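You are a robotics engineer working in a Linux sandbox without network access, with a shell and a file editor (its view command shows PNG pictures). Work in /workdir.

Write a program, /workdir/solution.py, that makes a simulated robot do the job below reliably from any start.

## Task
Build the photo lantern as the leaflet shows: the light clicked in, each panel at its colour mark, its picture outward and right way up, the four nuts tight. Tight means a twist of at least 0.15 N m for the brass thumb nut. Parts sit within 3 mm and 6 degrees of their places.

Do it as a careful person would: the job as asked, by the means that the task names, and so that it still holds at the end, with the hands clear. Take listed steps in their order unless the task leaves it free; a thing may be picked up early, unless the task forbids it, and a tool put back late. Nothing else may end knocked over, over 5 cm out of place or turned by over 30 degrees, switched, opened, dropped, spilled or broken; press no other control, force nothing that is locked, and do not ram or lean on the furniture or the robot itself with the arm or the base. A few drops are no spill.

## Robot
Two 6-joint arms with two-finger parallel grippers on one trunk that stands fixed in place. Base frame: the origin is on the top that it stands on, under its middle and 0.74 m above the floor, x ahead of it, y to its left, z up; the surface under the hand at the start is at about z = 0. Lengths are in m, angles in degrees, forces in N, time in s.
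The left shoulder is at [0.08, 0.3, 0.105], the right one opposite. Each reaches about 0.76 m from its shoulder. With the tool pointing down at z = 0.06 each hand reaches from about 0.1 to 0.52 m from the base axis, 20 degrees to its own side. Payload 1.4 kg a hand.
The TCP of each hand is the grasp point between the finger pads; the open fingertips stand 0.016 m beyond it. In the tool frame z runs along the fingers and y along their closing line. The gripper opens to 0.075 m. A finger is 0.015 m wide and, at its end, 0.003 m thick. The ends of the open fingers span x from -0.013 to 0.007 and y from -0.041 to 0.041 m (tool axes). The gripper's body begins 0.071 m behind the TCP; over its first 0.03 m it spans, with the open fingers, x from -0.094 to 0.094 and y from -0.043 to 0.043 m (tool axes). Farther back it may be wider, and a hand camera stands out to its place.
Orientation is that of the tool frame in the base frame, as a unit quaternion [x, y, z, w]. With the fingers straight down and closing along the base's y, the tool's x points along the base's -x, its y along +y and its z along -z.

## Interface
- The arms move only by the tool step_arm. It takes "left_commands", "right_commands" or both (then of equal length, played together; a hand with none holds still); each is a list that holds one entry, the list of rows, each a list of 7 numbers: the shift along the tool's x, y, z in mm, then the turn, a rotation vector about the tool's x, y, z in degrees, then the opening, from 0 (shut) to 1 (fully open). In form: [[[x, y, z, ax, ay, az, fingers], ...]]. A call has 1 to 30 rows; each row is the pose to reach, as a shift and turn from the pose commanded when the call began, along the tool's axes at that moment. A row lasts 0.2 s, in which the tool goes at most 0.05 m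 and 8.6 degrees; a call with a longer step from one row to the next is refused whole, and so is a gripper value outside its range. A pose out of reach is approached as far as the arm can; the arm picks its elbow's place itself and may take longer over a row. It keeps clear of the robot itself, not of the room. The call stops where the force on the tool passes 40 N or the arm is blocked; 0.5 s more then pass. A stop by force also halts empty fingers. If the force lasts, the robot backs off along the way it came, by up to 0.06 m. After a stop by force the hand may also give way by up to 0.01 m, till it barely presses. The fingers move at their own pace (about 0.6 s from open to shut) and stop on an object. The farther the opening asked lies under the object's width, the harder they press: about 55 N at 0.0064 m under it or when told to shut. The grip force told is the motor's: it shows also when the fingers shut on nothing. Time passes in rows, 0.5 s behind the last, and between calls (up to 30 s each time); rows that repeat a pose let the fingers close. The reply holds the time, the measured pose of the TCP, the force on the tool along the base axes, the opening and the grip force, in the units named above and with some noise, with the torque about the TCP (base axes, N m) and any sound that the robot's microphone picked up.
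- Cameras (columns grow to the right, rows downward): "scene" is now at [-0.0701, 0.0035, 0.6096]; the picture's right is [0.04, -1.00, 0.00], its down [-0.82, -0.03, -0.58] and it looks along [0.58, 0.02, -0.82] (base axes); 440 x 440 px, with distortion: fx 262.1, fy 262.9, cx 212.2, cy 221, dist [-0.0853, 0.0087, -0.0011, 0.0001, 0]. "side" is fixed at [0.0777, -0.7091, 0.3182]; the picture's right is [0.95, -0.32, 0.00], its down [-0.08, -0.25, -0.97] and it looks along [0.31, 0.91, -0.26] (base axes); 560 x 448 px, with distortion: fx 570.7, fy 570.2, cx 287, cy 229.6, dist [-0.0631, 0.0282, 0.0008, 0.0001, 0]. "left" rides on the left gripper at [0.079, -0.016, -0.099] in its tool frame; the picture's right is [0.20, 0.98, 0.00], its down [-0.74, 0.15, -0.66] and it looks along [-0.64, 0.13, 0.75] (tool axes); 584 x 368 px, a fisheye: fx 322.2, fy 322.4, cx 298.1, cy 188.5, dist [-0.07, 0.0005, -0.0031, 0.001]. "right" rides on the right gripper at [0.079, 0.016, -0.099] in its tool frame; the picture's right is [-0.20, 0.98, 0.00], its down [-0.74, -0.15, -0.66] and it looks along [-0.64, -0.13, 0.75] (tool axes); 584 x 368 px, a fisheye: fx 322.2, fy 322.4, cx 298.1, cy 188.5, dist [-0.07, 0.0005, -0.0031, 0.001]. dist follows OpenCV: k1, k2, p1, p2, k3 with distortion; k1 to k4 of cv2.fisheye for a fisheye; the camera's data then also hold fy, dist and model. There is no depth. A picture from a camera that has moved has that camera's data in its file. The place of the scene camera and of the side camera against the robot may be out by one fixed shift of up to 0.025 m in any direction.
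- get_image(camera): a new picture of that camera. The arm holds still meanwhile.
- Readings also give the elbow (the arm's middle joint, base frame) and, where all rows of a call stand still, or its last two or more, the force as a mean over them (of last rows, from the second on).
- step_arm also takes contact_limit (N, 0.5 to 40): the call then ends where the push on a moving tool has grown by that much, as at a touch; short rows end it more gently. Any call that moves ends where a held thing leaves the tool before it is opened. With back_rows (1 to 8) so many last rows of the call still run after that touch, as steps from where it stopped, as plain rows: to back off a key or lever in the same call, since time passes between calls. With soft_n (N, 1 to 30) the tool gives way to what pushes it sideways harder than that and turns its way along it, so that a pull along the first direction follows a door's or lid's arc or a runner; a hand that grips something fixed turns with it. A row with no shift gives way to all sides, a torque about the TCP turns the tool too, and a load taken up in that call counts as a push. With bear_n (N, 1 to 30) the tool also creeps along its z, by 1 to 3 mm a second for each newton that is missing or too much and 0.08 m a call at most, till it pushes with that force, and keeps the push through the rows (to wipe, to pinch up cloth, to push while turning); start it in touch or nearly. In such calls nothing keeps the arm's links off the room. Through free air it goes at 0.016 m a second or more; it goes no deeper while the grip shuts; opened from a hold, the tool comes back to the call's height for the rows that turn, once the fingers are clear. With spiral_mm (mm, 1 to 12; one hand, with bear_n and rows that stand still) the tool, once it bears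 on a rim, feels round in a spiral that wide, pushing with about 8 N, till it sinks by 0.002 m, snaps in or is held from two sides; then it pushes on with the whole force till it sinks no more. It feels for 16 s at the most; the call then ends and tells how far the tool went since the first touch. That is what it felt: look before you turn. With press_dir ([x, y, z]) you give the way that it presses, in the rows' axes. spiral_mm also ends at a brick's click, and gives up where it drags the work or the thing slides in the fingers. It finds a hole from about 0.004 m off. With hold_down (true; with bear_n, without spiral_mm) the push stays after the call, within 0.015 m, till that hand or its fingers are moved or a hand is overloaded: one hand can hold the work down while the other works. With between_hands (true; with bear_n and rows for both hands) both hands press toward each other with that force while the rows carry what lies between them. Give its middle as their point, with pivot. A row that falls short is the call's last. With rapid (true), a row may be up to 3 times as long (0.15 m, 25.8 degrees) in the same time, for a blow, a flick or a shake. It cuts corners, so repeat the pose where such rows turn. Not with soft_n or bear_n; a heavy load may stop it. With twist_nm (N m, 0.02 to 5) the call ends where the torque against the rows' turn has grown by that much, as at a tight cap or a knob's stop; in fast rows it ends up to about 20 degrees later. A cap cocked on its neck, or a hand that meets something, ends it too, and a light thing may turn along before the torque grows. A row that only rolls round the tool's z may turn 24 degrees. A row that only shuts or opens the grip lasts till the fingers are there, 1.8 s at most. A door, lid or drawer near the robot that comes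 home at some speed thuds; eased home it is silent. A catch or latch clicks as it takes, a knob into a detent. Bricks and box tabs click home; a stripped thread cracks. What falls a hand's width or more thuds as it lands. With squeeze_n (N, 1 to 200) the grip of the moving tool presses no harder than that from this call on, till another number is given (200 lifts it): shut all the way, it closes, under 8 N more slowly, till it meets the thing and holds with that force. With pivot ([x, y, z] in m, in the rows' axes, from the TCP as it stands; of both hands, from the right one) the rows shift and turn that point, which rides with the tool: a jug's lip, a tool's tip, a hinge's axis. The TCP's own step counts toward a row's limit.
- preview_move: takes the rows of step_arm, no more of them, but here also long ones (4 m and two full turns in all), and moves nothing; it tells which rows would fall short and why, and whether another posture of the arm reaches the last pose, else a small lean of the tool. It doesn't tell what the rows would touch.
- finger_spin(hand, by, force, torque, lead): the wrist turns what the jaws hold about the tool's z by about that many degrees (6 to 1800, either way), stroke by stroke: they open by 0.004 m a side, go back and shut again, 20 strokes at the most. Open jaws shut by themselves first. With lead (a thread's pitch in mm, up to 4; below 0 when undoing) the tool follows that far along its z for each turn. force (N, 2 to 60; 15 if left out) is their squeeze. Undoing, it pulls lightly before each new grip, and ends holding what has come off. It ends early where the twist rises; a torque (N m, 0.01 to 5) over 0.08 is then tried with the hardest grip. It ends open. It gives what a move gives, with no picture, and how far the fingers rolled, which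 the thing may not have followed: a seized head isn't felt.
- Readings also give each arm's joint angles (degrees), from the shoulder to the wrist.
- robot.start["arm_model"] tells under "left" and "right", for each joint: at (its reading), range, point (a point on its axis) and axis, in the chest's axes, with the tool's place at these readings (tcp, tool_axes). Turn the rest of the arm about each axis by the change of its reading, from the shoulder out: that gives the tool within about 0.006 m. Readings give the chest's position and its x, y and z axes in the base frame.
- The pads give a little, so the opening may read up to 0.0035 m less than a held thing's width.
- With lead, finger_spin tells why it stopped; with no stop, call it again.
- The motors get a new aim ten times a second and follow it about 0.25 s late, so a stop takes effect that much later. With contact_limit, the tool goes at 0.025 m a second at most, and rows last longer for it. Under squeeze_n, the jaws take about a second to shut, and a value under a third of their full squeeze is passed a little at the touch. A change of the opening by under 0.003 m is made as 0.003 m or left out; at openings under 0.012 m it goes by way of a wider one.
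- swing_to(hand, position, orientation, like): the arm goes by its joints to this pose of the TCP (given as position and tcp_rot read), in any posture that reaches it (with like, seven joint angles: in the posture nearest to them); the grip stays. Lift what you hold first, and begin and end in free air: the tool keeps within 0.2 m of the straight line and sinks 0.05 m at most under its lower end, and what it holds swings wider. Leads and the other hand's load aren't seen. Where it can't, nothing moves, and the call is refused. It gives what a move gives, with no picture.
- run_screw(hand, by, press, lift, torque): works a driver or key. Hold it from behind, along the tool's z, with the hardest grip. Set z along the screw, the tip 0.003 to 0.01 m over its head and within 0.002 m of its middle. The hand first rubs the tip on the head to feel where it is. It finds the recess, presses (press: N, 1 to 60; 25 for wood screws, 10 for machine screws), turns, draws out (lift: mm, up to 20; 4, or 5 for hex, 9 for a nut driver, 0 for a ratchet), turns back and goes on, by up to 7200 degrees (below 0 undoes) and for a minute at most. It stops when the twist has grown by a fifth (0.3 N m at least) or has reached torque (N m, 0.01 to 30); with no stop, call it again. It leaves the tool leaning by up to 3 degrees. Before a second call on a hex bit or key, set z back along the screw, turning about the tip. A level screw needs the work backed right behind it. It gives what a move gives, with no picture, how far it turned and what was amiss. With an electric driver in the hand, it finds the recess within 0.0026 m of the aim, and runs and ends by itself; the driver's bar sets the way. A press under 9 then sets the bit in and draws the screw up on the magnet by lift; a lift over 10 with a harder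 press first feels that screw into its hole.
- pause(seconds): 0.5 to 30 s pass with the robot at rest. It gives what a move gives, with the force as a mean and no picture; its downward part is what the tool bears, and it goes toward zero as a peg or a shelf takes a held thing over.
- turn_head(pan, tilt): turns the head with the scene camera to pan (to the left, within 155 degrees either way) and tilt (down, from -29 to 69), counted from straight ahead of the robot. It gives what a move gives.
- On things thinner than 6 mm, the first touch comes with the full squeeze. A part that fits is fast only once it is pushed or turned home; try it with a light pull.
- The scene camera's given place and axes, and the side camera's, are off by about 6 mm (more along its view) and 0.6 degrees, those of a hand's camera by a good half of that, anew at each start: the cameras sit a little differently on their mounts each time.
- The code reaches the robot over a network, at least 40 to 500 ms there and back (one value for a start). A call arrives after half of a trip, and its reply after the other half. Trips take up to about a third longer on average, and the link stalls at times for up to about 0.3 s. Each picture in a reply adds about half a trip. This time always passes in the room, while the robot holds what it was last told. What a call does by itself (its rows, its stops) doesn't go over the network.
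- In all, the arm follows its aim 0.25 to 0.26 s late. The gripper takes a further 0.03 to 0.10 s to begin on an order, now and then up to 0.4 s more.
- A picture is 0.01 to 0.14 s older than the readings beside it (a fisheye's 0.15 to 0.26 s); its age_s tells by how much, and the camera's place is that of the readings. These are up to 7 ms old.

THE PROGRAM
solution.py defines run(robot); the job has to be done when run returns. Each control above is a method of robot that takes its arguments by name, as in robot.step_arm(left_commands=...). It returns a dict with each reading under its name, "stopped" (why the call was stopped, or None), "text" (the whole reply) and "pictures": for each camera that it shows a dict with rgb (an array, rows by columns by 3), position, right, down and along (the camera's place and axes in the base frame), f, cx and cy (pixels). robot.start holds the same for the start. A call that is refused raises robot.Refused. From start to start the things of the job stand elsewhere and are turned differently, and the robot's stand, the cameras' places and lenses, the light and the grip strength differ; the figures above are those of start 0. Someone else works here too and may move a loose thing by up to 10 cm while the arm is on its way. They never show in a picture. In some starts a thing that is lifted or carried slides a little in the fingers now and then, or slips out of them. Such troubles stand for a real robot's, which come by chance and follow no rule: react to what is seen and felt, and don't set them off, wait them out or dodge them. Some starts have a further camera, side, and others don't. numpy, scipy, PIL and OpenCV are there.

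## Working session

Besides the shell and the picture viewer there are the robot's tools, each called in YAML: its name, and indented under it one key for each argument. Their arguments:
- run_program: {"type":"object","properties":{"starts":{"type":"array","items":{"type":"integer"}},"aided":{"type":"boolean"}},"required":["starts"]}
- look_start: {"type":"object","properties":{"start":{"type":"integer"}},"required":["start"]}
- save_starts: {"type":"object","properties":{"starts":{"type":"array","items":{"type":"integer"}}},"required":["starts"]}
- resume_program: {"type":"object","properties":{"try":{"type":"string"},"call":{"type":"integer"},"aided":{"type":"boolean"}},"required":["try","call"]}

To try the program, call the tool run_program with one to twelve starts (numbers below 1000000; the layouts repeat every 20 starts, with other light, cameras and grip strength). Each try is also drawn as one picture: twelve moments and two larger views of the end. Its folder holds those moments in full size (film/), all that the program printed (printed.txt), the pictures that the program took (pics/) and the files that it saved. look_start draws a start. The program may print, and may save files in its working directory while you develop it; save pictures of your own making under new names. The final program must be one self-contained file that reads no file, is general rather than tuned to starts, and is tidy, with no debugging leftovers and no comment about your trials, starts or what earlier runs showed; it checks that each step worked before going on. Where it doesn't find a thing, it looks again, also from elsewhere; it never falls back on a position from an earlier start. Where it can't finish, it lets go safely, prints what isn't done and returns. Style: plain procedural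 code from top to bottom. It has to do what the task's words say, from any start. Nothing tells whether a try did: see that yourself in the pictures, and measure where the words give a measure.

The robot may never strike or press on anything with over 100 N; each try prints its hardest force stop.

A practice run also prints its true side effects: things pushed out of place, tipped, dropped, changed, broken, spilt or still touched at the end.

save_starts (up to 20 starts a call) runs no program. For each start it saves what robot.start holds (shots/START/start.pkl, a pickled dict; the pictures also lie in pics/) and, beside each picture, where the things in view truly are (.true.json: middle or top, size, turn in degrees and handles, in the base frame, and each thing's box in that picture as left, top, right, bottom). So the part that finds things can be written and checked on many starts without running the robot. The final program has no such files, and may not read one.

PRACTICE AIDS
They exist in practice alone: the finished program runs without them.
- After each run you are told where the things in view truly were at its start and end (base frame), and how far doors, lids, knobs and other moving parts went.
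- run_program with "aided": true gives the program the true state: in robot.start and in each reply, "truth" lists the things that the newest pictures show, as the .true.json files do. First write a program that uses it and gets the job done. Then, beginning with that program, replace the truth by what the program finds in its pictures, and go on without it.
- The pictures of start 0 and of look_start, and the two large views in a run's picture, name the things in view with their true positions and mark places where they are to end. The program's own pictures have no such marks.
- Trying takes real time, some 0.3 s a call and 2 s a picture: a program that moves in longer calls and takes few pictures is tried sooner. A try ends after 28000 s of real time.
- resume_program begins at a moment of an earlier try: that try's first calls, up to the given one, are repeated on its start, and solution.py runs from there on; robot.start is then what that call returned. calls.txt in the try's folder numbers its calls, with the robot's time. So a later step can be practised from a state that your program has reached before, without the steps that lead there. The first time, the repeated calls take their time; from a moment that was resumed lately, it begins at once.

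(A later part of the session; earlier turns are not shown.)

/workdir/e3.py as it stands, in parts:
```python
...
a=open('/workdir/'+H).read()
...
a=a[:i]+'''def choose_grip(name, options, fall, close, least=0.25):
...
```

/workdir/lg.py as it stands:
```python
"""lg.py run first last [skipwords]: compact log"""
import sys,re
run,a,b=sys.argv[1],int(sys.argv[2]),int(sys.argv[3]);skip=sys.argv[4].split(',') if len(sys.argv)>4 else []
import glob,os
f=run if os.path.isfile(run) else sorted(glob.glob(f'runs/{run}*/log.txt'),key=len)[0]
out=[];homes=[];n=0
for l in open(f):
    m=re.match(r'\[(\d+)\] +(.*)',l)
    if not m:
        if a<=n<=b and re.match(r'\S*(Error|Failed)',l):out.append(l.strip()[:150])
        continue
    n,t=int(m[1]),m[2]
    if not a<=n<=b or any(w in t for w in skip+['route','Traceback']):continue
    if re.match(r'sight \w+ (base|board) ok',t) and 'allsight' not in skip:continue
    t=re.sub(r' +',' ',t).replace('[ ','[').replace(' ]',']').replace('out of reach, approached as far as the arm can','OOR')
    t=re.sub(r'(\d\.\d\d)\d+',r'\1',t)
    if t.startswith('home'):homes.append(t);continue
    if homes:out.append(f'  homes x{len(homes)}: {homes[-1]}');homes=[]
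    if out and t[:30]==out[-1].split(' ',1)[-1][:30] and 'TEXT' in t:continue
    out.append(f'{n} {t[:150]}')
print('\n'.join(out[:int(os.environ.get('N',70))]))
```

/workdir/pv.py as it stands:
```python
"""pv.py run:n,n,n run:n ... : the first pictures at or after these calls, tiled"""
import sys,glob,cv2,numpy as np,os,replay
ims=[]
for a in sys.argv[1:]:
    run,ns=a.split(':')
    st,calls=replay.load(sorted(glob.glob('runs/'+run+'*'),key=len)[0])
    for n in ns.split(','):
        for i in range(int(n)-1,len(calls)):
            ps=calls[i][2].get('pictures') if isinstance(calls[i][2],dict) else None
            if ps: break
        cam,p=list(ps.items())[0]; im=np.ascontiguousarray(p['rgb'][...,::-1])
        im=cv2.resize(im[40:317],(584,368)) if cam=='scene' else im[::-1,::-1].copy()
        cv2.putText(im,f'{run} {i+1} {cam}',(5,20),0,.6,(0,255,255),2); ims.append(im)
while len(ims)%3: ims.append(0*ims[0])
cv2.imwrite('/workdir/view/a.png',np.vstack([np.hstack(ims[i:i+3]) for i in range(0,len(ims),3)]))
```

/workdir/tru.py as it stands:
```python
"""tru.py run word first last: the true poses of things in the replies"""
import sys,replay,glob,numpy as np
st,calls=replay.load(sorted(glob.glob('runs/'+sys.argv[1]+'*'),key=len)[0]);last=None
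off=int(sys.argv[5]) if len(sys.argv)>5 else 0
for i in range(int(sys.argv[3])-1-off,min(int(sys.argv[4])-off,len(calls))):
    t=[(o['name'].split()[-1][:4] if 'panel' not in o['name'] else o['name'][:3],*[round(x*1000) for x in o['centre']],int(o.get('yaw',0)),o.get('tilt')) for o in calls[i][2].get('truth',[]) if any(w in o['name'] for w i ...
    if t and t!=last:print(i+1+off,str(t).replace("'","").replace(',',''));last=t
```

View /workdir/view/a.png

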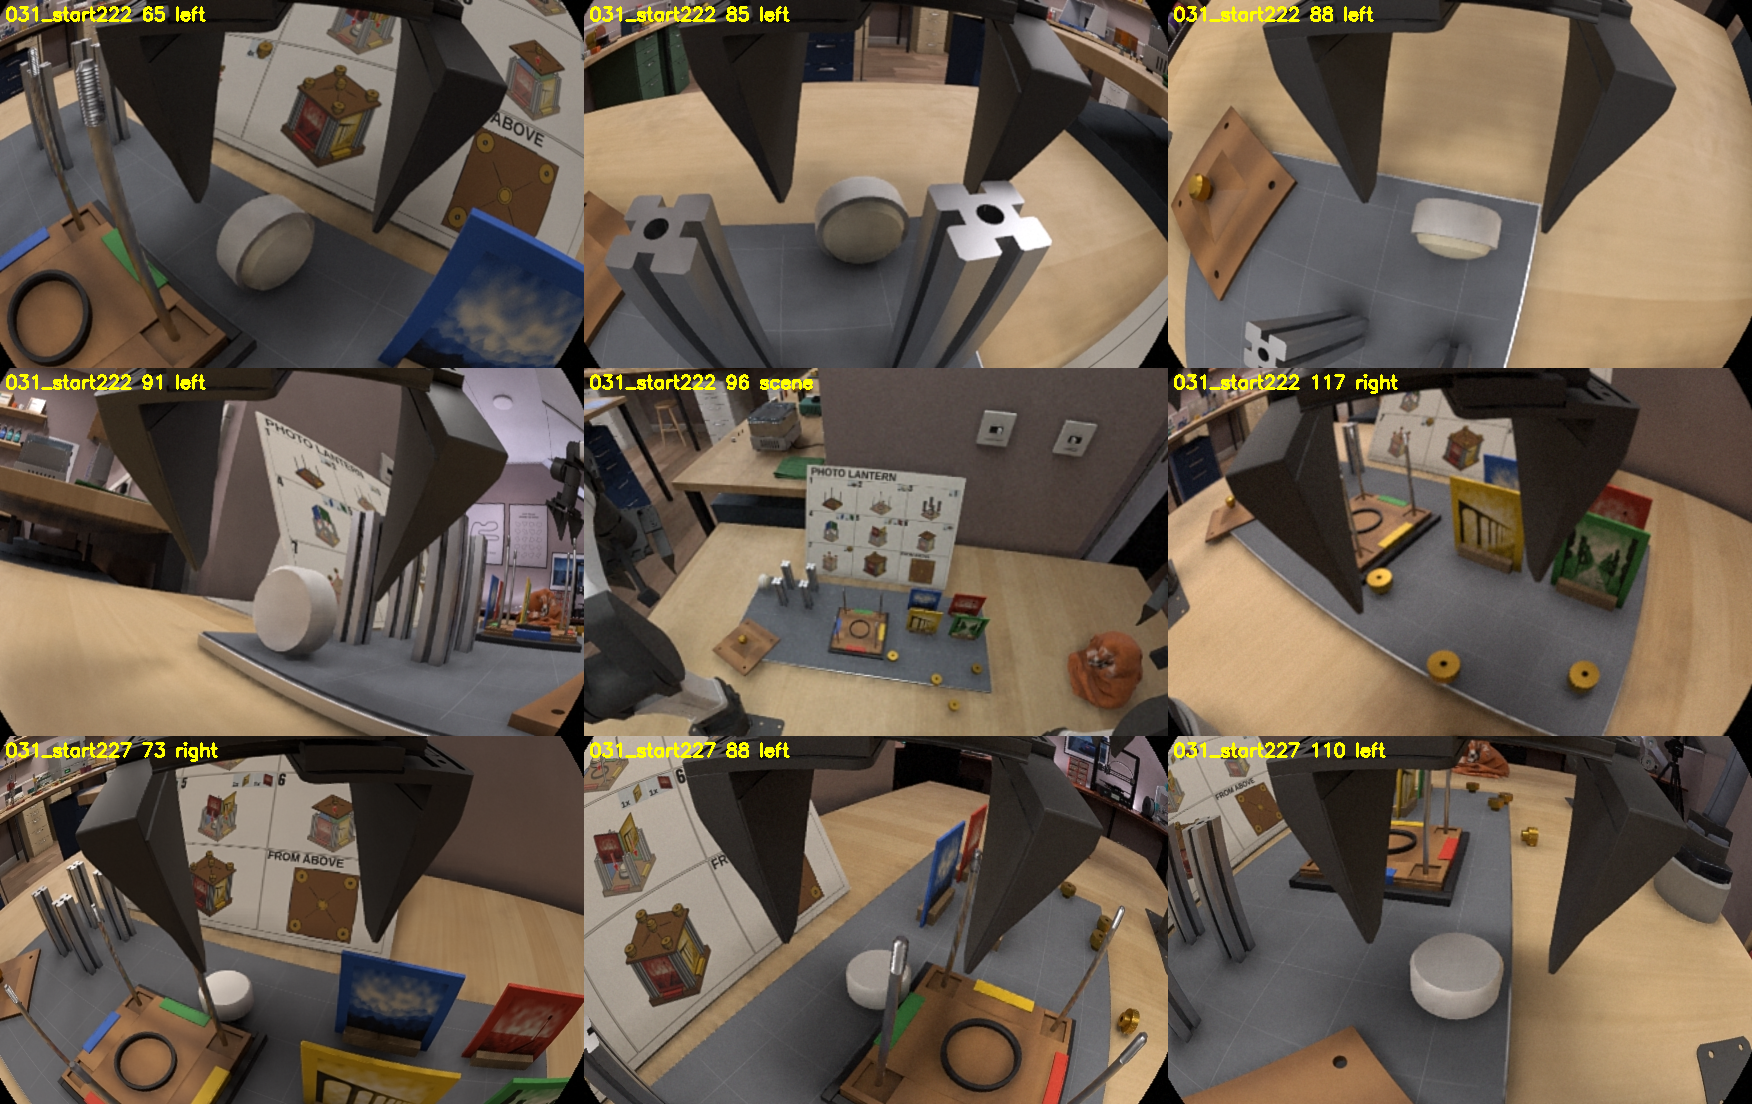

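```bash
cd /workdir && grep -n "def light_shape" -A14 src/shapes.py; grep -n "def nut_shape" -A14 src/shapes.py; grep -n "^KINDS" -A14 src/*.py | cut -c1-170; sed -n 1,75p src/shapes.py; RAW=1 OMP_NUM_THREADS=1 python3 sv.py runs/031_start222 light 64 92 280 6
```

```text
69:def light_shape():
70-    """Like every part, it has its origin in the middle of its foot."""
71-    shape = new_shape()
72-    add_circle(shape, 0, 0, 15.2, 21.95, ANY, 28)
73-    add_circle(shape, 0, 0, 0, 21.95, ANY, 28)
74-    add_barrel(shape, 0, 0, 0, 15.2, 21.95)
75-    add_circle(shape, 0, 0, 20.1, 17.5, ANY, 16, NEAR)
76-    add_block(shape, ring(0, 0, 17), 15.2, 19.3)
77-    shape["domes"].append((19.5, 17.2, 3.0))
78-    return shape
79-
80-
81-def post_shape():
82-    """Its corners are bevelled, and each face has a dark slot."""
83-    shape = new_shape()
125:def nut_shape():
126-    shape = new_shape()
127-    for z, r in ((NUT_HEIGHT, 11.45), (7.1, 11.45), (0, 6.0)):
128-        add_circle(shape, 0, 0, z, r, ANY, 24 if r > 10 else 14)
129-    for z in (0, NUT_HEIGHT):
130-        add_circle(shape, 0, 0, z, 2.7, DARK, 8)
131-    add_barrel(shape, 0, 0, 7.1, NUT_HEIGHT, 11.45)
132-    add_barrel(shape, 0, 0, 0, 7.1, 6.0)
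133-    return shape
134-
135-
136-# For each kind of part: its shape; the height of its grip and its width there; whether it has flat faces there;
137-# how much wider the fingers open for it and from how high they come down; and the doubt of its pose (mm, degrees)
138-# where it lies and where it belongs.
139-KINDS = {
src/shapes.py:139:KINDS = {
src/shapes.py-140-    "light": dict(shape=light_shape(), grip=15.5, width=44.0, flat=False, spare=14.0, rise=35.0,
src/shapes.py-141-                  doubt=(3, 3, 0.2, 0.2, 0.2, 0.1), seat=(0.5, 0.5, 1, 1.5, 1.5, 0.1)),
src/shapes.py-142-    "post": dict(shape=post_shape(), grip=45.5, width=20.0, flat=True, spare=14.0, rise=45.0,
src/shapes.py-143-                 doubt=(1, 1, 0.2, 0.3, 0.3, 2), seat=(0.6, 0.6, 0.5, 0.4, 0.4, 2)),
src/shapes.py-144-    "panel": dict(shape=panel_shape(), grip=70.0, width=3.0, flat=True, spare=14.0, rise=32.0,
src/shapes.py-145-                  doubt=(1, 1.5, 0.2, 0.2, 1.5, 1), seat=(0.5, 0.6, 1, 0.2, 0.3, 0.5)),
src/shapes.py-146-    "roof": dict(shape=roof_shape(), grip=29.0, width=20.0, flat=False, spare=14.0, rise=35.0,
src/shapes.py-147-                 doubt=(2, 2, 1, 1, 1, 2), seat=(0.8, 0.8, 1, 0.5, 0.5, 0.8)),
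src/shapes.py-148-    "nut": dict(shape=nut_shape(), grip=12.0, width=NUT_WIDTH, flat=False, spare=10.0, rise=30.0,
src/shapes.py-149-                doubt=(2, 2, 0.3, 0.3, 0.3, 1), seat=(0.5, 0.5, 1.5, 0.7, 0.7, 0.1))}
src/shapes.py-150-
src/shapes.py-151-
src/shapes.py-152-def kind_of(name):
src/shapes.py-153-    return name.split()[0]
# ---------------------------------------------------------------- the kit and the gripper

# The kit's frame has its origin on the table under the middle of the base, and x toward the leaflet.
SIDES = {"green": 0, "blue": 90, "red": 180, "yellow": 270}
RODS = rect(0, 0, 45, 45)
PINS = rect(93, 185, 31, 35)
STANDS = rect(60.5, -206, 33, 54)
MAT_TOP, FLOOR, BASE_TOP, RING_TOP, ROD_TOP = 10.0, 22.0, 25.3, 29.25, 126.0
LIGHT_SEAT, POST_TOP, ROOF_TOP = 26.5, 113.0, 118.0
POSTS, PANELS, NUTS = (["%s %d" % (kind, k) for k in range(4)] for kind in ("post", "panel", "nut"))
POST_HEIGHT, PANEL_HEIGHT, NUT_HEIGHT, NUT_WIDTH, ROOF_PLATE = 91.0, 87.7, 17.0, 22.9, 5.0
# A finger from its tip back: z, x of its sloping edge, y of its pad and y of its back.
FINGER_PROFILE = np.array([(14.7, -5.5, -0.15, 2.8), (0.5, -18.7, 0, 5.3), (-12.5, -30.4, 0.75, 7.65),
                           (-29.5, -46.1, 1.85, 14.75), (-44.5, -60, 2.8, 21)])
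FINGER_FRONT = 5.5


def board_shape():
    shape = new_shape()
    add_outline(shape, rect(22.2, 0, 132.7, 317.5), MAT_TOP, DARK, 15)
    add_outline(shape, rect(0, 0, 67.9, 67.9), 17.9, DARK, 7, FAR)
    add_outline(shape, rect(0, 0, 67.9, 67.9), MAT_TOP, DARK, 7, NEAR)
    add_block(shape, rect(0, 0, 67.9, 67.9), MAT_TOP, 17.9)
    add_block(shape, rect(22, 0, 135, 320), 0, MAT_TOP - 0.3)
    for x, y in STANDS:
        add_block(shape, rect(x, y, 8, 30), MAT_TOP, 24)
    for x, y in PINS:
        add_block(shape, rect(x, y, 2, 2), MAT_TOP, 28)
    return shape


def room_shape():
    """The table, and the space that the leaflet takes behind the board."""
    shape = new_shape()
    add_block(shape, rect(0, 0, 900, 900), -30, -0.5)
    add_solid(shape, [(x, y, z) for x, z in ((174, 0), (310, 300), (480, 0)) for y in (-300, 300)])
    return shape


def robot_shape():
    """In the robot's frame: the space round its feet and its mast that it keeps its hands out of."""
    shape = new_shape()
    for y, radius, height in ((300, 80, 140), (-300, 80, 140), (0, 48, 600)):
        add_block(shape, ring(60 * abs(y) / 300, y, radius, 12), 0, height)
    return shape


def base_shape(roofed=False):
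    """Under the roof little is seen of it but the ends of its rods, which then get more edges."""
    shape = new_shape()
    for colour, yaw in SIDES.items():
        add_outline(shape, rect(55.4, 0, 5.45, 23.9) @ turn(yaw)[:2, :2].T, 26.3, TINTS[colour])
    add_outline(shape, rect(0, 0, 59.55, 59.55), BASE_TOP, WARM, 7, FAR)
    add_block(shape, rect(0, 0, 59.55, 59.55), MAT_TOP, BASE_TOP - 0.5)
    add_circle(shape, 0, 0, RING_TOP, 26.15, COOL, 24, FAR)
    add_circle(shape, 0, 0, BASE_TOP, 26.15, COOL, 24, NEAR)
    add_circle(shape, 0, 0, RING_TOP, 22.2, WARM, 24, NEAR)
    add_circle(shape, 0, 0, BASE_TOP, 22.2, WARM, 24, FAR)
    for x, y in RODS:
        add_barrel(shape, x, y, BASE_TOP, 112, 2, thin=True)
        add_barrel(shape, x, y, 112, ROD_TOP - 1, 2, thin=True)
        if roofed:
            add_circle(shape, x, y, ROD_TOP, 1.5, ANY, 8, FAR)
            add_circle(shape, x, y, ROOF_TOP, 2.1, ANY, 10, NEAR)
            shape["barrels"] += [(x, y, z, z + 3, 2.1, ANY, False) for z in np.arange(117.5, 123.1, 0.8)]
    return shape


def light_shape():
    """Like every part, it has its origin in the middle of its foot."""
    shape = new_shape()
    add_circle(shape, 0, 0, 15.2, 21.95, ANY, 28)
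    add_circle(shape, 0, 0, 0, 21.95, ANY, 28)
    add_barrel(shape, 0, 0, 0, 15.2, 21.95)
    add_circle(shape, 0, 0, 20.1, 17.5, ANY, 16, NEAR)
138
```

View /workdir/view/a.png

```text
read_image /workdir/view/a.png failed: ret.returncode=1, ret.stderr=b'convert: the picture is 1680x6440 pixels; each side may be at most 4096\n'
```

```bash
cd /workdir && python3 -c "
import cv2,numpy as np
im=cv2.imread('view/a.png'); T=[im[r*280:(r+1)*280,c*280:(c+1)*280] for r in range(23) for c in range(6)]
idx=[k for k in range(0,138,2)]
# keep the last pair of the first inspect, then all after
keep=[26,27,28,29,30,31,32]
print(len(T))
sel=T[52:66]+T[-32:-22:1]+T[-22:-10]
while len(sel)%6: sel.append(0*T[0])
cv2.imwrite('view/b.png',np.vstack([np.hstack(sel[i:i+6]) for i in range(0,len(sel),6)]))"
```

```text
138
```

View /workdir/view/b.png

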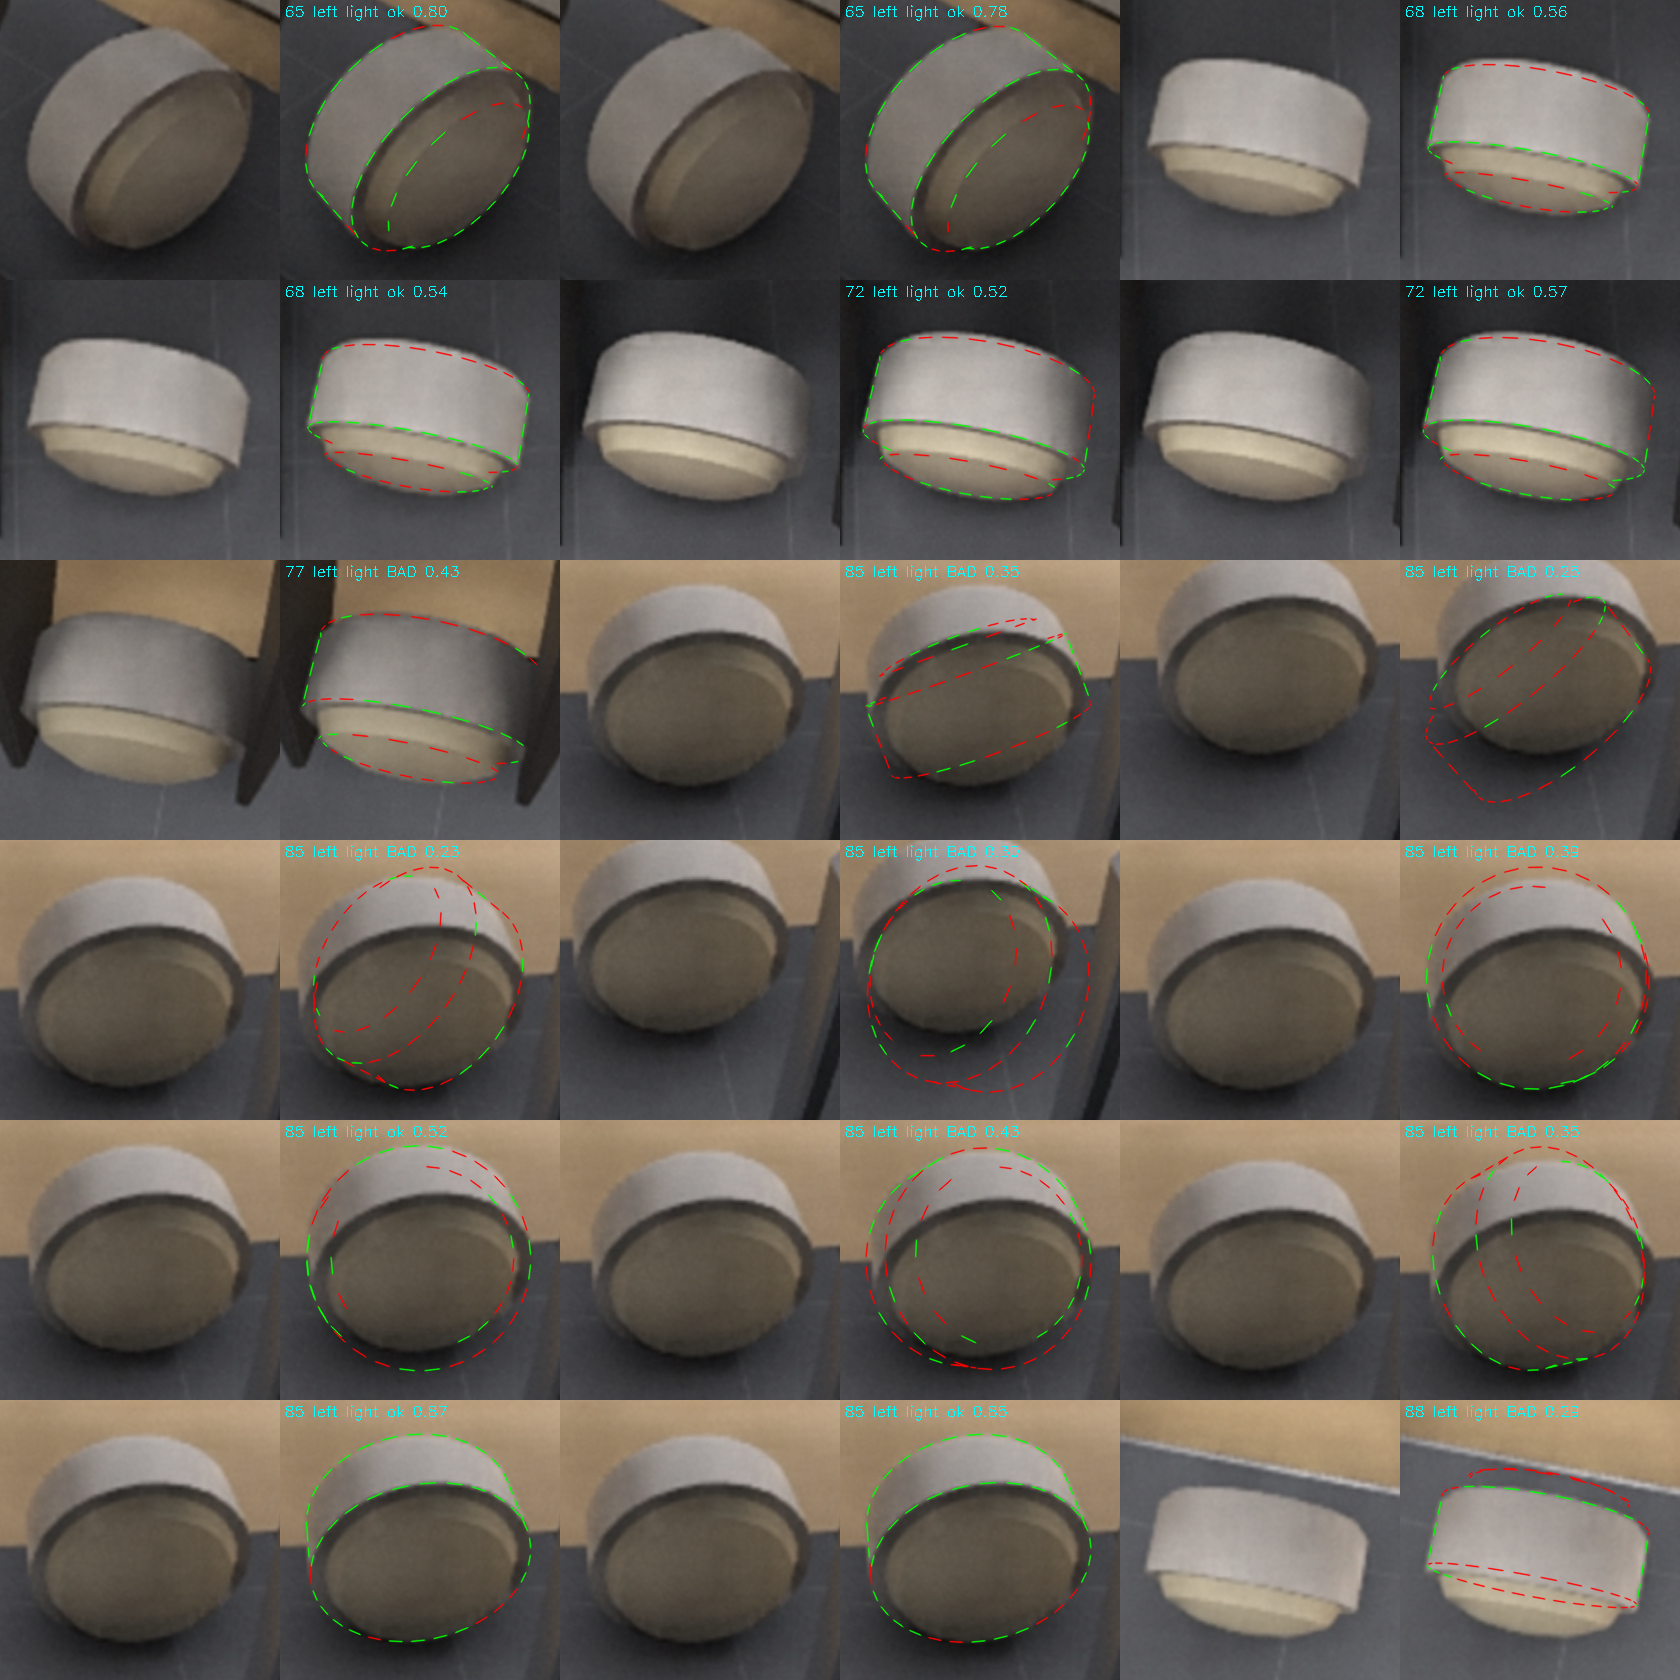

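```bash
cd /workdir && N=42 python3 lg.py 031_start227 186 470 "retake,CHECKP,route,home,board,spots nut,spots roof,scene,watch,spots light,inspect light 0 0.0,preview" | cut -c1-150; python3 tru.py 031_start227 base 260 1200 | head -12; echo; N=40 python3 lg.py 031_start224 895 1031 "retake,CHECKP,route,home,board,spots roof,scene,watch,spots light,preview" | cut -c1-150;  python3 tru.py 031_start224 nut 895 1031 | tail -8 | cut -c1-200
```

```text
186 touch down [-0.1 -0.04 0.38 -0.14 0.12 -0.01] [-0.5 -0.4 1.9]
193 inspect light 11 0.0 [0.94 0.9 0.73 0.71]
193 sight l light ok 0.94 49 z2=11.4 [0.8 3.5 9.3 23.2 0.1 0.]
193 grip light 1.0 left fingers [0.15 0.34 -0.93] [-6.21 -0. 20.16]
198 sight l light ok 0.65 43 z2=0.7 [0.8 0.2 -0.4 0. 0. 0.]
198 sight l light ok 0.65 43 z2=0.5 [0.8 0.2 -0.4 0.1 0.1 0.]
203 sight l light BAD 0.48 31 z2=0.8 [0.5 0.3 -1. -0. 0. 0.]
203 sight l light ok 0.52 33 z2=0.1 [0.1 0.5 0.7 -0.1 0. 0.]
203 MOVED light [0.1 0.47 0.7 -0.08 0.03 0.]
203 sight l light ok 0.53 34 z2=1.1 [0.5 -0.2 -2.2 0. 0. 0.]
203 arrived [0.2 0.99 -0.05 0.13 0.33 0.15]
204 held at [-2.83 -0.75 7.38] gap 42.2 [0.19 0. 0.]
208 sight l light BAD 0.29 15 z2=10.4 [3.8 0.2 -3.4 0.5 1.7 -0.2]
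208 sight l light BAD 0.48 26 z2=1.6 [0.6 0.2 1.9 0.2 8.5 -0.1]
210 touch down [0.42 -0.87 -0.52 -0.05 -0.03 0.09] [-0.3 1.2 5.]
224 inspect light 22 0.0 [0.52 0.52 0.5 0.]
224 FAILED the light isn't where it was set down
253 inspect light 23 0.0 [0.54 0.52 0.5 0.]
293 inspect light 5 0.0 [0.63 0. 0. 0.]
293 sight r light ok 0.63 36 z2=3.4 [3.2 3.6 -1.7 -1. -1.5 0.]
293 sight r light ok 0.67 39 z2=2.2 [5.3 1. -1.6 -1. -1.5 0.]
293 shove light 0.84 ('right', array([[-14.7 , -77.54, 61.64],
299 sight r light BAD 0.21 10 z2=4.7 [-3. 3.8 -0.7 0. -0.1 -0.]
299 sight r light BAD 0.29 13 z2=2.6 [-0.8 4.2 3.3 -0. -0. -0.]
304 come clear right
328 inspect light 0 0.77 [0.77 0. 0. 0.]
328 sight l light ok 0.77 51 z2=2.6 [0.1 4.2 1.2 0. -0.1 -0.]
328 sight l light ok 0.77 50 z2=1.0 [-0. 4.1 1.4 0. -0.2 -0.]
332 grip light 1.0 left fingers [-0.19 0.08 -0.98] [-0.35 0.16 23.25]
335 sight l light ok 0.89 57 z2=2.2 [-1.7 -0.5 2. 0. -0.1 -0.]
335 sight l light ok 0.86 55 z2=1.8 [-1.7 -0.5 2. 0.1 -0.2 -0.]
339 sight l light ok 0.86 55 z2=3.3 [-0. -0. 1.9 0. -0. -0.]
339 sight l light ok 0.86 55 z2=2.8 [-0. -0. 2. 0. -0. -0.]
339 arrived [1.07 -0.34 -0.86 -0.13 0.08 -0.59]
340 held at [-3.18 0.09 7.12] gap 42.2 [0.02 -0.01 0.]
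344 sight l base BAD 0.01 1 z2=0.0 [-0. -0. -0. 0. -0. -0.]
344 sight l light ok 0.77 40 z2=0.5 [-0.6 0.3 1. -0.1 -0.3 0.]
344 sight l light ok 0.77 40 z2=0.0 [-0.7 0.3 1.1 -0.1 -0.3 -0.]
346 touch down [0.57 -0.37 0.54 -0.17 -0. -0.04] [-0.5 0.7 6.2]
352 inspect light 0 0.87 [0.88 0. 0. 0.]
352 sight l light ok 0.88 58 z2=1.2 [0. -0.8 1. -0. -0.2 -0.]
352 sight l light ok 0.88 58 z2=0.1 [0.1 -0.9 1. -0.1 -0.4 -0.]
261 [(base 333 30 68 -90 0)]
304 [(base 334 30 69 -90 1)]
305 [(base 328 23 78 -90 3)]
307 [(base 286 -475 200 144 7)]
310 [(base 285 -474 199 144 6)]
313 [(base 285 -474 198 144 6)]
314 [(base 284 -473 198 144 5)]
315 [(base 284 -473 197 144 5)]
316 [(base 271 204 74 -108 4)]
317 [(base 271 205 74 -108 4)]
321 [(base 271 206 74 -108 4)]
323 [(base 308 -463 192 150 7)]

898 sight l nut 3 ok 0.87 48 z2=3.0 [0.1 0.3 -1.1 1.4 0.1 -0.]
898 sight l nut 3 ok 0.89 49 z2=1.0 [0.1 0.3 -1.1 1.7 0. -0.]
906 spots nut 
907 spots nut 
908 spots nut 
911 spots nut [[-2.5, -61.6, 1.8]]
915 inspect nut 3 3 0.0 [0.73 0.59 0.57 0.53]
915 sight r nut 3 ok 0.73 22 z2=4.2 [-5.7 -0. -0.2 5.9 -0. 0.]
915 sight r nut 3 ok 0.53 27 z2=7.6 [-0.4 -2.8 9.4 6. 0.1 0.]
915 grip nut 3 0.49 right fingers [0.14 0.11 -0.98] [2.55 -3.52 -2.15]
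918 sight r nut 3 BAD 0.23 14 z2=1.1 [1.9 -2.1 0.1 0.1 -0. 0.]
918 sight r nut 3 ok 0.55 35 z2=10.6 [17. -12.5 1.7 -0. 0.1 0.]
918 MOVED nut 3 [16.99 -12.48 1.75 -0.03 0.15 0.04]
918 sight r nut 3 ok 0.50 32 z2=0.1 [-0.4 0.3 0.7 -0. 0.1 0.]
923 sight r nut 3 BAD 0.32 19 z2=2.7 [-0.1 0.8 1.6 -0.1 -0.1 -0.]
923 sight r nut 3 BAD 0.41 24 z2=6.6 [7.9 -0.8 2.2 -0.1 0.2 0.1]
924 FAILED the nut 3 wasn't gripped
927 inspect nut 3 0 0.0 [0. 0. 0. 0.]
932 inspect nut 3 0 0.0 [0. 0. 0. 0.]
937 spots nut 
938 spots nut 
939 spots nut 
942 spots nut [[-2.7, -61.6, 1.5]]
946 inspect nut 3 3 0.0 [0.78 0.59 0.56 0.52]
946 sight r nut 3 ok 0.78 14 z2=1.3 [1.4 0.5 -0.3 4.4 -0.1 0.]
946 sight r nut 3 ok 0.70 19 z2=0.4 [0.7 0. -0.1 5.6 -0.2 0.]
946 grip nut 3 0.53 right fingers [0.16 0.06 -0.98] [3.05 -2.21 -2.62]
949 sight r nut 3 BAD 0.23 14 z2=4.0 [-0.5 8.3 -0.1 -0.6 0. 0.]
949 sight r nut 3 BAD 0.26 17 z2=8.3 [16.8 -7.9 0.8 0.3 -0.2 -0.]
949 FAILED the nut 3 wasn't where it had been
953 inspect nut 3 0 0.0 [0. 0. 0. 0.]
958 inspect nut 3 0 0.0 [0. 0. 0. 0.]
963 spots nut 
964 spots nut 
965 spots nut 
968 spots nut [[-2.6, -61.6, 1.8]]
972 inspect nut 3 3 0.0 [0.8 0.54 0.5 0.]
972 sight r nut 3 ok 0.80 16 z2=2.4 [-3.8 0.5 -0.3 4.8 -0.1 0.]
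972 sight r nut 3 ok 0.78 21 z2=1.4 [-4.4 -0.1 -0.3 5.6 -0.1 0.]
972 grip nut 3 0.46 right fingers [0.09 0.15 -0.98] [1.66 -4.02 -2.36]
895 [(nut 378 -65 131 -3 0) (nut 425 12 21 -158 90) (nut 288 25 131 17 0) (nut 378 25 131 -43 0)]
900 [(nut 378 -65 131 -3 0) (nut 426 9 21 -150 76) (nut 288 25 131 17 0) (nut 378 25 131 -43 0)]
901 [(nut 378 -65 131 -3 0) (nut 414 36 21 -135 75) (nut 288 25 131 17 0) (nut 378 25 131 -43 0)]
902 [(nut 378 -65 131 -3 0) (nut 414 36 21 -133 76) (nut 288 25 131 17 0) (nut 378 25 131 -43 0)]
```

```bash
cd /workdir && grep -E "inspect light" runs/031_start227/log.txt | awk -F'[][]' '$2>205 && $2<330 {printf "%s ", $2}'; python3 pv.py 031_start227:208,215,224,293,299,304 031_start224:911,915,918
```

```text
217 224 230 236 246 253 263 269 284 290 293 312 319 328 
```

View /workdir/view/a.png

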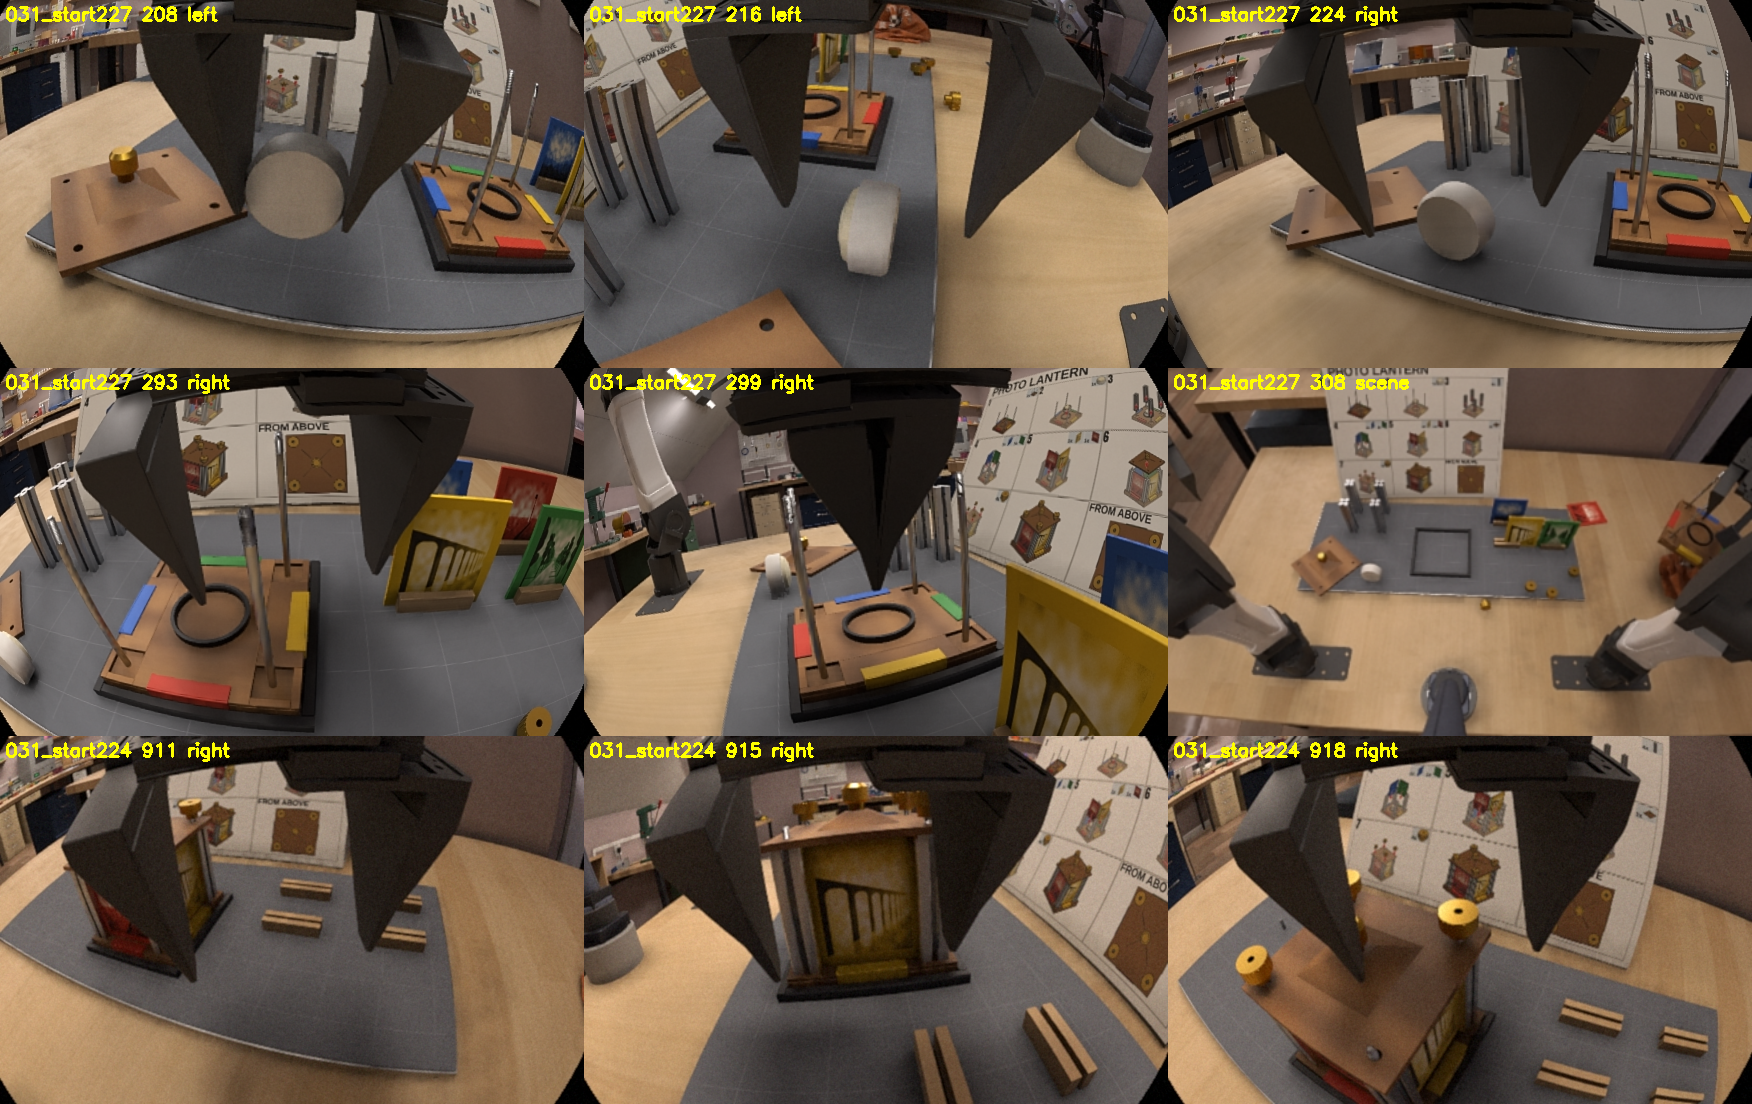

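```bash
cd /workdir && sed -n 1,215p src/fit.py
```

```text
# ---------------------------------------------------------------- shapes and edge fitting

# Expected change of colour (brightness, red against blue, green) from outside to inside an edge.
ANY, DARK = (0, 0, 0), (-1, 0, 0)
WARM, COOL = (0.6, 0.8, 0), (-0.6, -0.8, 0)
# An edge may count only where it lies on the far or on the near side of its body.
BOTH, FAR, NEAR = 0, 1, -1
GAMMA = 2.0
TINTS = {"red": (-0.2, 0.4, -0.9), "green": (0, -0.6, 0.8), "blue": (0, -1, 0), "yellow": (0.4, 0.7, 0.6)}


def new_shape():
    """Edge pieces (middle, half length, way inward, tint, side), barrels, domes, convex solids and points on them."""
    return {"edges": np.zeros((0, 13)), "barrels": [], "domes": [], "solids": [], "points": np.zeros((0, 3))}


def add_line(shape, a, b, inward=(0, 0, 0), tint=ANY, step=5.0, side=BOTH, margin=0.7):
    a, b = np.array(a, float), np.array(b, float)
    along = unit(b - a)
    length = np.linalg.norm(b - a) - 2 * margin
    n = max(1, round(length / step))
    rows = [[*(a + along * (margin + length * (k + 0.5) / n)), *(along * length / n / 2), *inward, *tint, side]
            for k in range(n)]
    shape["edges"] = np.vstack([shape["edges"], rows])


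def add_outline(shape, corners, z, tint=ANY, step=5.0, side=BOTH):
    """A level outline whose corners run anticlockwise."""
    for a, b in zip(corners, np.roll(corners, -1, 0)):
        inward = unit(np.array([a[1] - b[1], b[0] - a[0], 0.0]))
        add_line(shape, (*a, z), (*b, z), inward, tint, step, side)


def add_circle(shape, x, y, z, r, tint=ANY, n=20, side=BOTH):
    a = np.arange(n) * 2 * np.pi / n
    out = np.c_[np.cos(a), np.sin(a), 0 * a]
    along = np.c_[-np.sin(a), np.cos(a), 0 * a] * r * min(np.pi / n, 0.15)
    rows = np.c_[(x, y, z) + r * out, along, -out, np.tile((*tint, side), (n, 1))]
    shape["edges"] = np.vstack([shape["edges"], rows])


def add_solid(shape, corners):
    corners = np.array(corners, float)
    hull = ConvexHull(corners)
    shape["solids"].append(hull.equations[np.unique(hull.equations.round(4), axis=0, return_index=True)[1]])
    points = [corners[hull.vertices]]
    for a, b in {tuple(sorted(face[[k - 1, k]])) for face in hull.simplices for k in range(3)}:
        length = np.linalg.norm(corners[a] - corners[b])
        if length < 160:
            points.append(np.linspace(corners[a], corners[b], int(length / 5) + 2))
    points = np.vstack(points)
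    points = points[np.unique((points / 4).round(), axis=0, return_index=True)[1]]
    shape["points"] = np.vstack([shape["points"], corners[hull.vertices], points])
    shape["centre"] = (shape["points"].min(0) + shape["points"].max(0)) / 2
    shape["radius"] = np.linalg.norm(shape["points"] - shape["centre"], axis=1).max()


def add_block(shape, corners, z0, z1):
    add_solid(shape, [(*c, z) for c in corners for z in (z0, z1)])


def add_barrel(shape, x, y, z0, z1, r, tint=ANY, thin=False):
    """An upright cylinder; a thin one is measured by both its sides at once."""
    shape["barrels"].append((x, y, z0, z1, r, tint, thin))
    add_block(shape, ring(x, y, r, 8 if thin else 16), z0, z1)


def add_box(shape, corners, z0, z1, tint=ANY, step=6.0):
    """A block whose edges count wherever they make its silhouette."""
    low, high = (np.c_[corners, np.full(4, z)] for z in (z0, z1))
    for face in [low, high] + [np.array([low[k - 1], low[k], high[k], high[k - 1]]) for k in range(4)]:
        for k in range(4):
            add_line(shape, face[k - 1], face[k], unit(face[k - 2] - face[k - 1]), tint, step, FAR)
    add_block(shape, corners, z0, z1)


def ring(x, y, r, n=16):
    a = np.arange(n) * 2 * np.pi / n
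    return np.c_[x + r * np.cos(a), y + r * np.sin(a)]


def rect(x, y, dx, dy):
    return np.array([(x + dx, y + dy), (x - dx, y + dy), (x - dx, y - dy), (x + dx, y - dy)], float)


def pieces(shape, eye):
    """All edge pieces as seen from eye, each with its half width if it is a thin barrel."""
    E = shape["edges"]
    E = E[((eye - E[:, :3]) * E[:, 6:9]).sum(1) * E[:, 12] >= 0]
    rows = [np.c_[E[:, :12], np.zeros(len(E))]]
    for x, y, z0, z1, r, tint, thin in shape["barrels"]:
        d = max(np.hypot(eye[0] - x, eye[1] - y), r * 1.01)
        toward = np.array([eye[0] - x, eye[1] - y, 0]) / d
        side = np.array([-toward[1], toward[0], 0])
        n = max(1, round((z1 - z0 - 1.4) / 4))
        half = (z1 - z0 - 1.4) / n / 2
        for k in range(n):
            middle = np.array([x, y, z0 + 0.7 + half * (2 * k + 1)])
            if thin:
                rows.append([[*middle, 0, 0, half, *side, *tint, r]])
                continue
            for sign in (1, -1):
                out = toward * r / d + sign * side * np.sqrt(1 - (r / d) ** 2)
                rows.append([[*(middle + r * out), 0, 0, half, *-out, *tint, 0]])
    for z, r, height in shape["domes"]:
        size = np.array([r, r, height])
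        far = (eye - (0, 0, z)) / size
        across = unit(np.cross(far, (0, 0, 1)))
        up = np.cross(across, unit(far))
        for a in np.linspace(-1.3, 1.3, 11):
            out = far / (far @ far) + (np.cos(a) * up + np.sin(a) * across) * np.sqrt(1 - 1 / (far @ far))
            along = (np.cos(a) * across - np.sin(a) * up) * size * 0.12
            rows.append([[*((0, 0, z) + out * size), *along, *-unit(out / size), *ANY, 0]])
    return np.vstack(rows)


def hidden(points, blockers, margin=0.0, skip=0.0):
    """Which points (camera frame) lie behind a solid of the (shape, pose in the camera) blockers."""
    out = np.zeros(len(points), bool)
    far = np.linalg.norm(points, axis=1)
    for shape, T in blockers:
        eye = inv(T)[:3, 3]
        ways = (points / far[:, None]) @ T[:3, :3]
        for planes in shape["solids"]:
            height = planes[:, :3] @ eye + planes[:, 3] - margin
            slope = ways @ planes[:, :3].T
            cut = -height / np.where(np.abs(slope) < 1e-9, 1e-9, slope)
            enter = np.where(slope <= -1e-9, cut, 0).max(1)
            leave = np.where(slope > -1e-9, cut, 1e9).min(1)
            out |= (enter < leave) & (enter < far - skip)
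    return out


def in_picture(pic, uv, border=4):
    rows, columns = pic["rgb"].shape[:2]
    inside = (uv[:, 0] > border) & (uv[:, 0] < columns - 1 - border)
    inside &= (uv[:, 1] > border) & (uv[:, 1] < rows - 1 - border)
    return inside & (np.hypot(uv[:, 0] - pic["cx"], uv[:, 1] - pic["cy"]) < 315)


def visible_pieces(pic, shape, T, blockers):
    E = pieces(shape, inv(T)[:3, 3])
    X = carry(T, E[:, :3])
    keep = in_picture(pic, project(pic, X)) & (X[:, 2] > 10)
    E, X = E[keep], X[keep]
    thin = E[:, 12] > 0
    keep = ~hidden(X, blockers, margin=1.2, skip=4.0)
    keep[~thin] &= ~hidden(X[~thin], [(shape, T)], margin=-0.15)
    keep[thin] &= ~hidden(X[thin], [(shape, T)], margin=-0.15, skip=14.0)
    return E[keep]


def colours(pic):
    """The picture's light as brightness, red against blue, and green against both."""
    if "colours" not in pic:
        mix = np.array([[0.58, 0.58, 0.58], [0.9, 0, -0.9], [-0.55, 1.1, -0.55]], np.float32)
        pic["colours"] = cv2.transform((pic["rgb"].astype(np.float32) / 255) ** GAMMA, mix)
    return pic["colours"]


def contrast_gain(light):
    """Scales a step of light at this brightness so that shade and full light count alike."""
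    level = (np.maximum(light, 0) / 1.74 + 0.002) ** (1 / GAMMA)
    return 255 / GAMMA * level ** (1 - GAMMA) * 150 / (444 * level + 50)


def piece_geometry(pic, E, T):
    """Pixel, half length, inward normal and half width of each piece in the picture."""
    uv = project(pic, carry(T, E[:, :3]))
    along = project(pic, carry(T, E[:, :3] + E[:, 3:6])) - uv
    normal = unit(along)[:, ::-1] * (1, -1)
    inward = ((project(pic, carry(T, E[:, :3] + E[:, 6:9] * 0.5)) - uv) * normal).sum(1) * 2
    normal[inward < 0] *= -1
    return uv, along, normal, np.abs(inward) * E[:, 12]


def edge_profiles(pic, E, T, reach):
    """How strong an edge each piece finds at every half pixel along its normal."""
    uv, along, normal, width = piece_geometry(pic, E, T)
    offsets = np.arange(-2 * reach, 2 * reach + 1) * 0.5
    kernel = np.arange(-5, 6) * np.exp(-np.arange(-5, 6) ** 2 / 5.0)
    kernel = (kernel / np.abs(kernel).sum() * 2).astype(np.float32)[None]
    wide = np.arange(-2 * reach - 5, 2 * reach + 6) * 0.5

    def strength(rows, shift, sign):
        line = uv[rows, None] + normal[rows, None] * (wide[None] + shift[:, None])[..., None]
        profile = sum(sample(colours(pic), line + along[rows, None] * k) for k in (-0.8, -0.4, 0, 0.4, 0.8)) / 5
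        slope = cv2.filter2D(profile, -1, kernel)[:, 5:-5] * sign
        tint = E[rows, None, 9:12]
        value = np.where(tint.any(2), np.maximum((slope * tint).sum(2), 0), np.linalg.norm(slope, axis=2))
        return value * contrast_gain(profile[..., 0].mean(1, keepdims=True))

    out = strength(np.arange(len(E)), -width, 1)
    thin = np.nonzero(width > 0)[0]
    if len(thin):
        out[thin] = np.sqrt(out[thin] * strength(thin, width[thin], -1))
    return uv, normal, offsets, out


def find_edges(pic, E, T, reach):
    """For each piece: the edge's pixel, its normal, and how far it can be trusted (0 to 1)."""
    uv, normal, offsets, g = edge_profiles(pic, E, T, reach)
    left, middle, right = g[:, :-2], g[:, 1:-1], g[:, 2:]
    score = np.where((middle > left) & (middle >= right), middle / (middle + 25), 0)
    score *= np.exp(-0.7 * (offsets[1:-1] / reach) ** 2)
    best = score.argmax(1)
    rows = np.arange(len(E))
    a, b, c = left[rows, best], middle[rows, best], right[rows, best]
    shift = offsets[best + 1] + 0.25 * (a - c) / np.minimum(a - 2 * b + c, -1e-6)
    trust = np.clip((b - 4) / 12, 0, 1) * (score[rows, best] > 0)
    return uv + normal * np.where(trust > 0, shift, 0)[:, None], normal, trust


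def edge_maps(pic, blur):
    """Edge strength (0 to 1) across eight directions, spread over blur pixels."""
```

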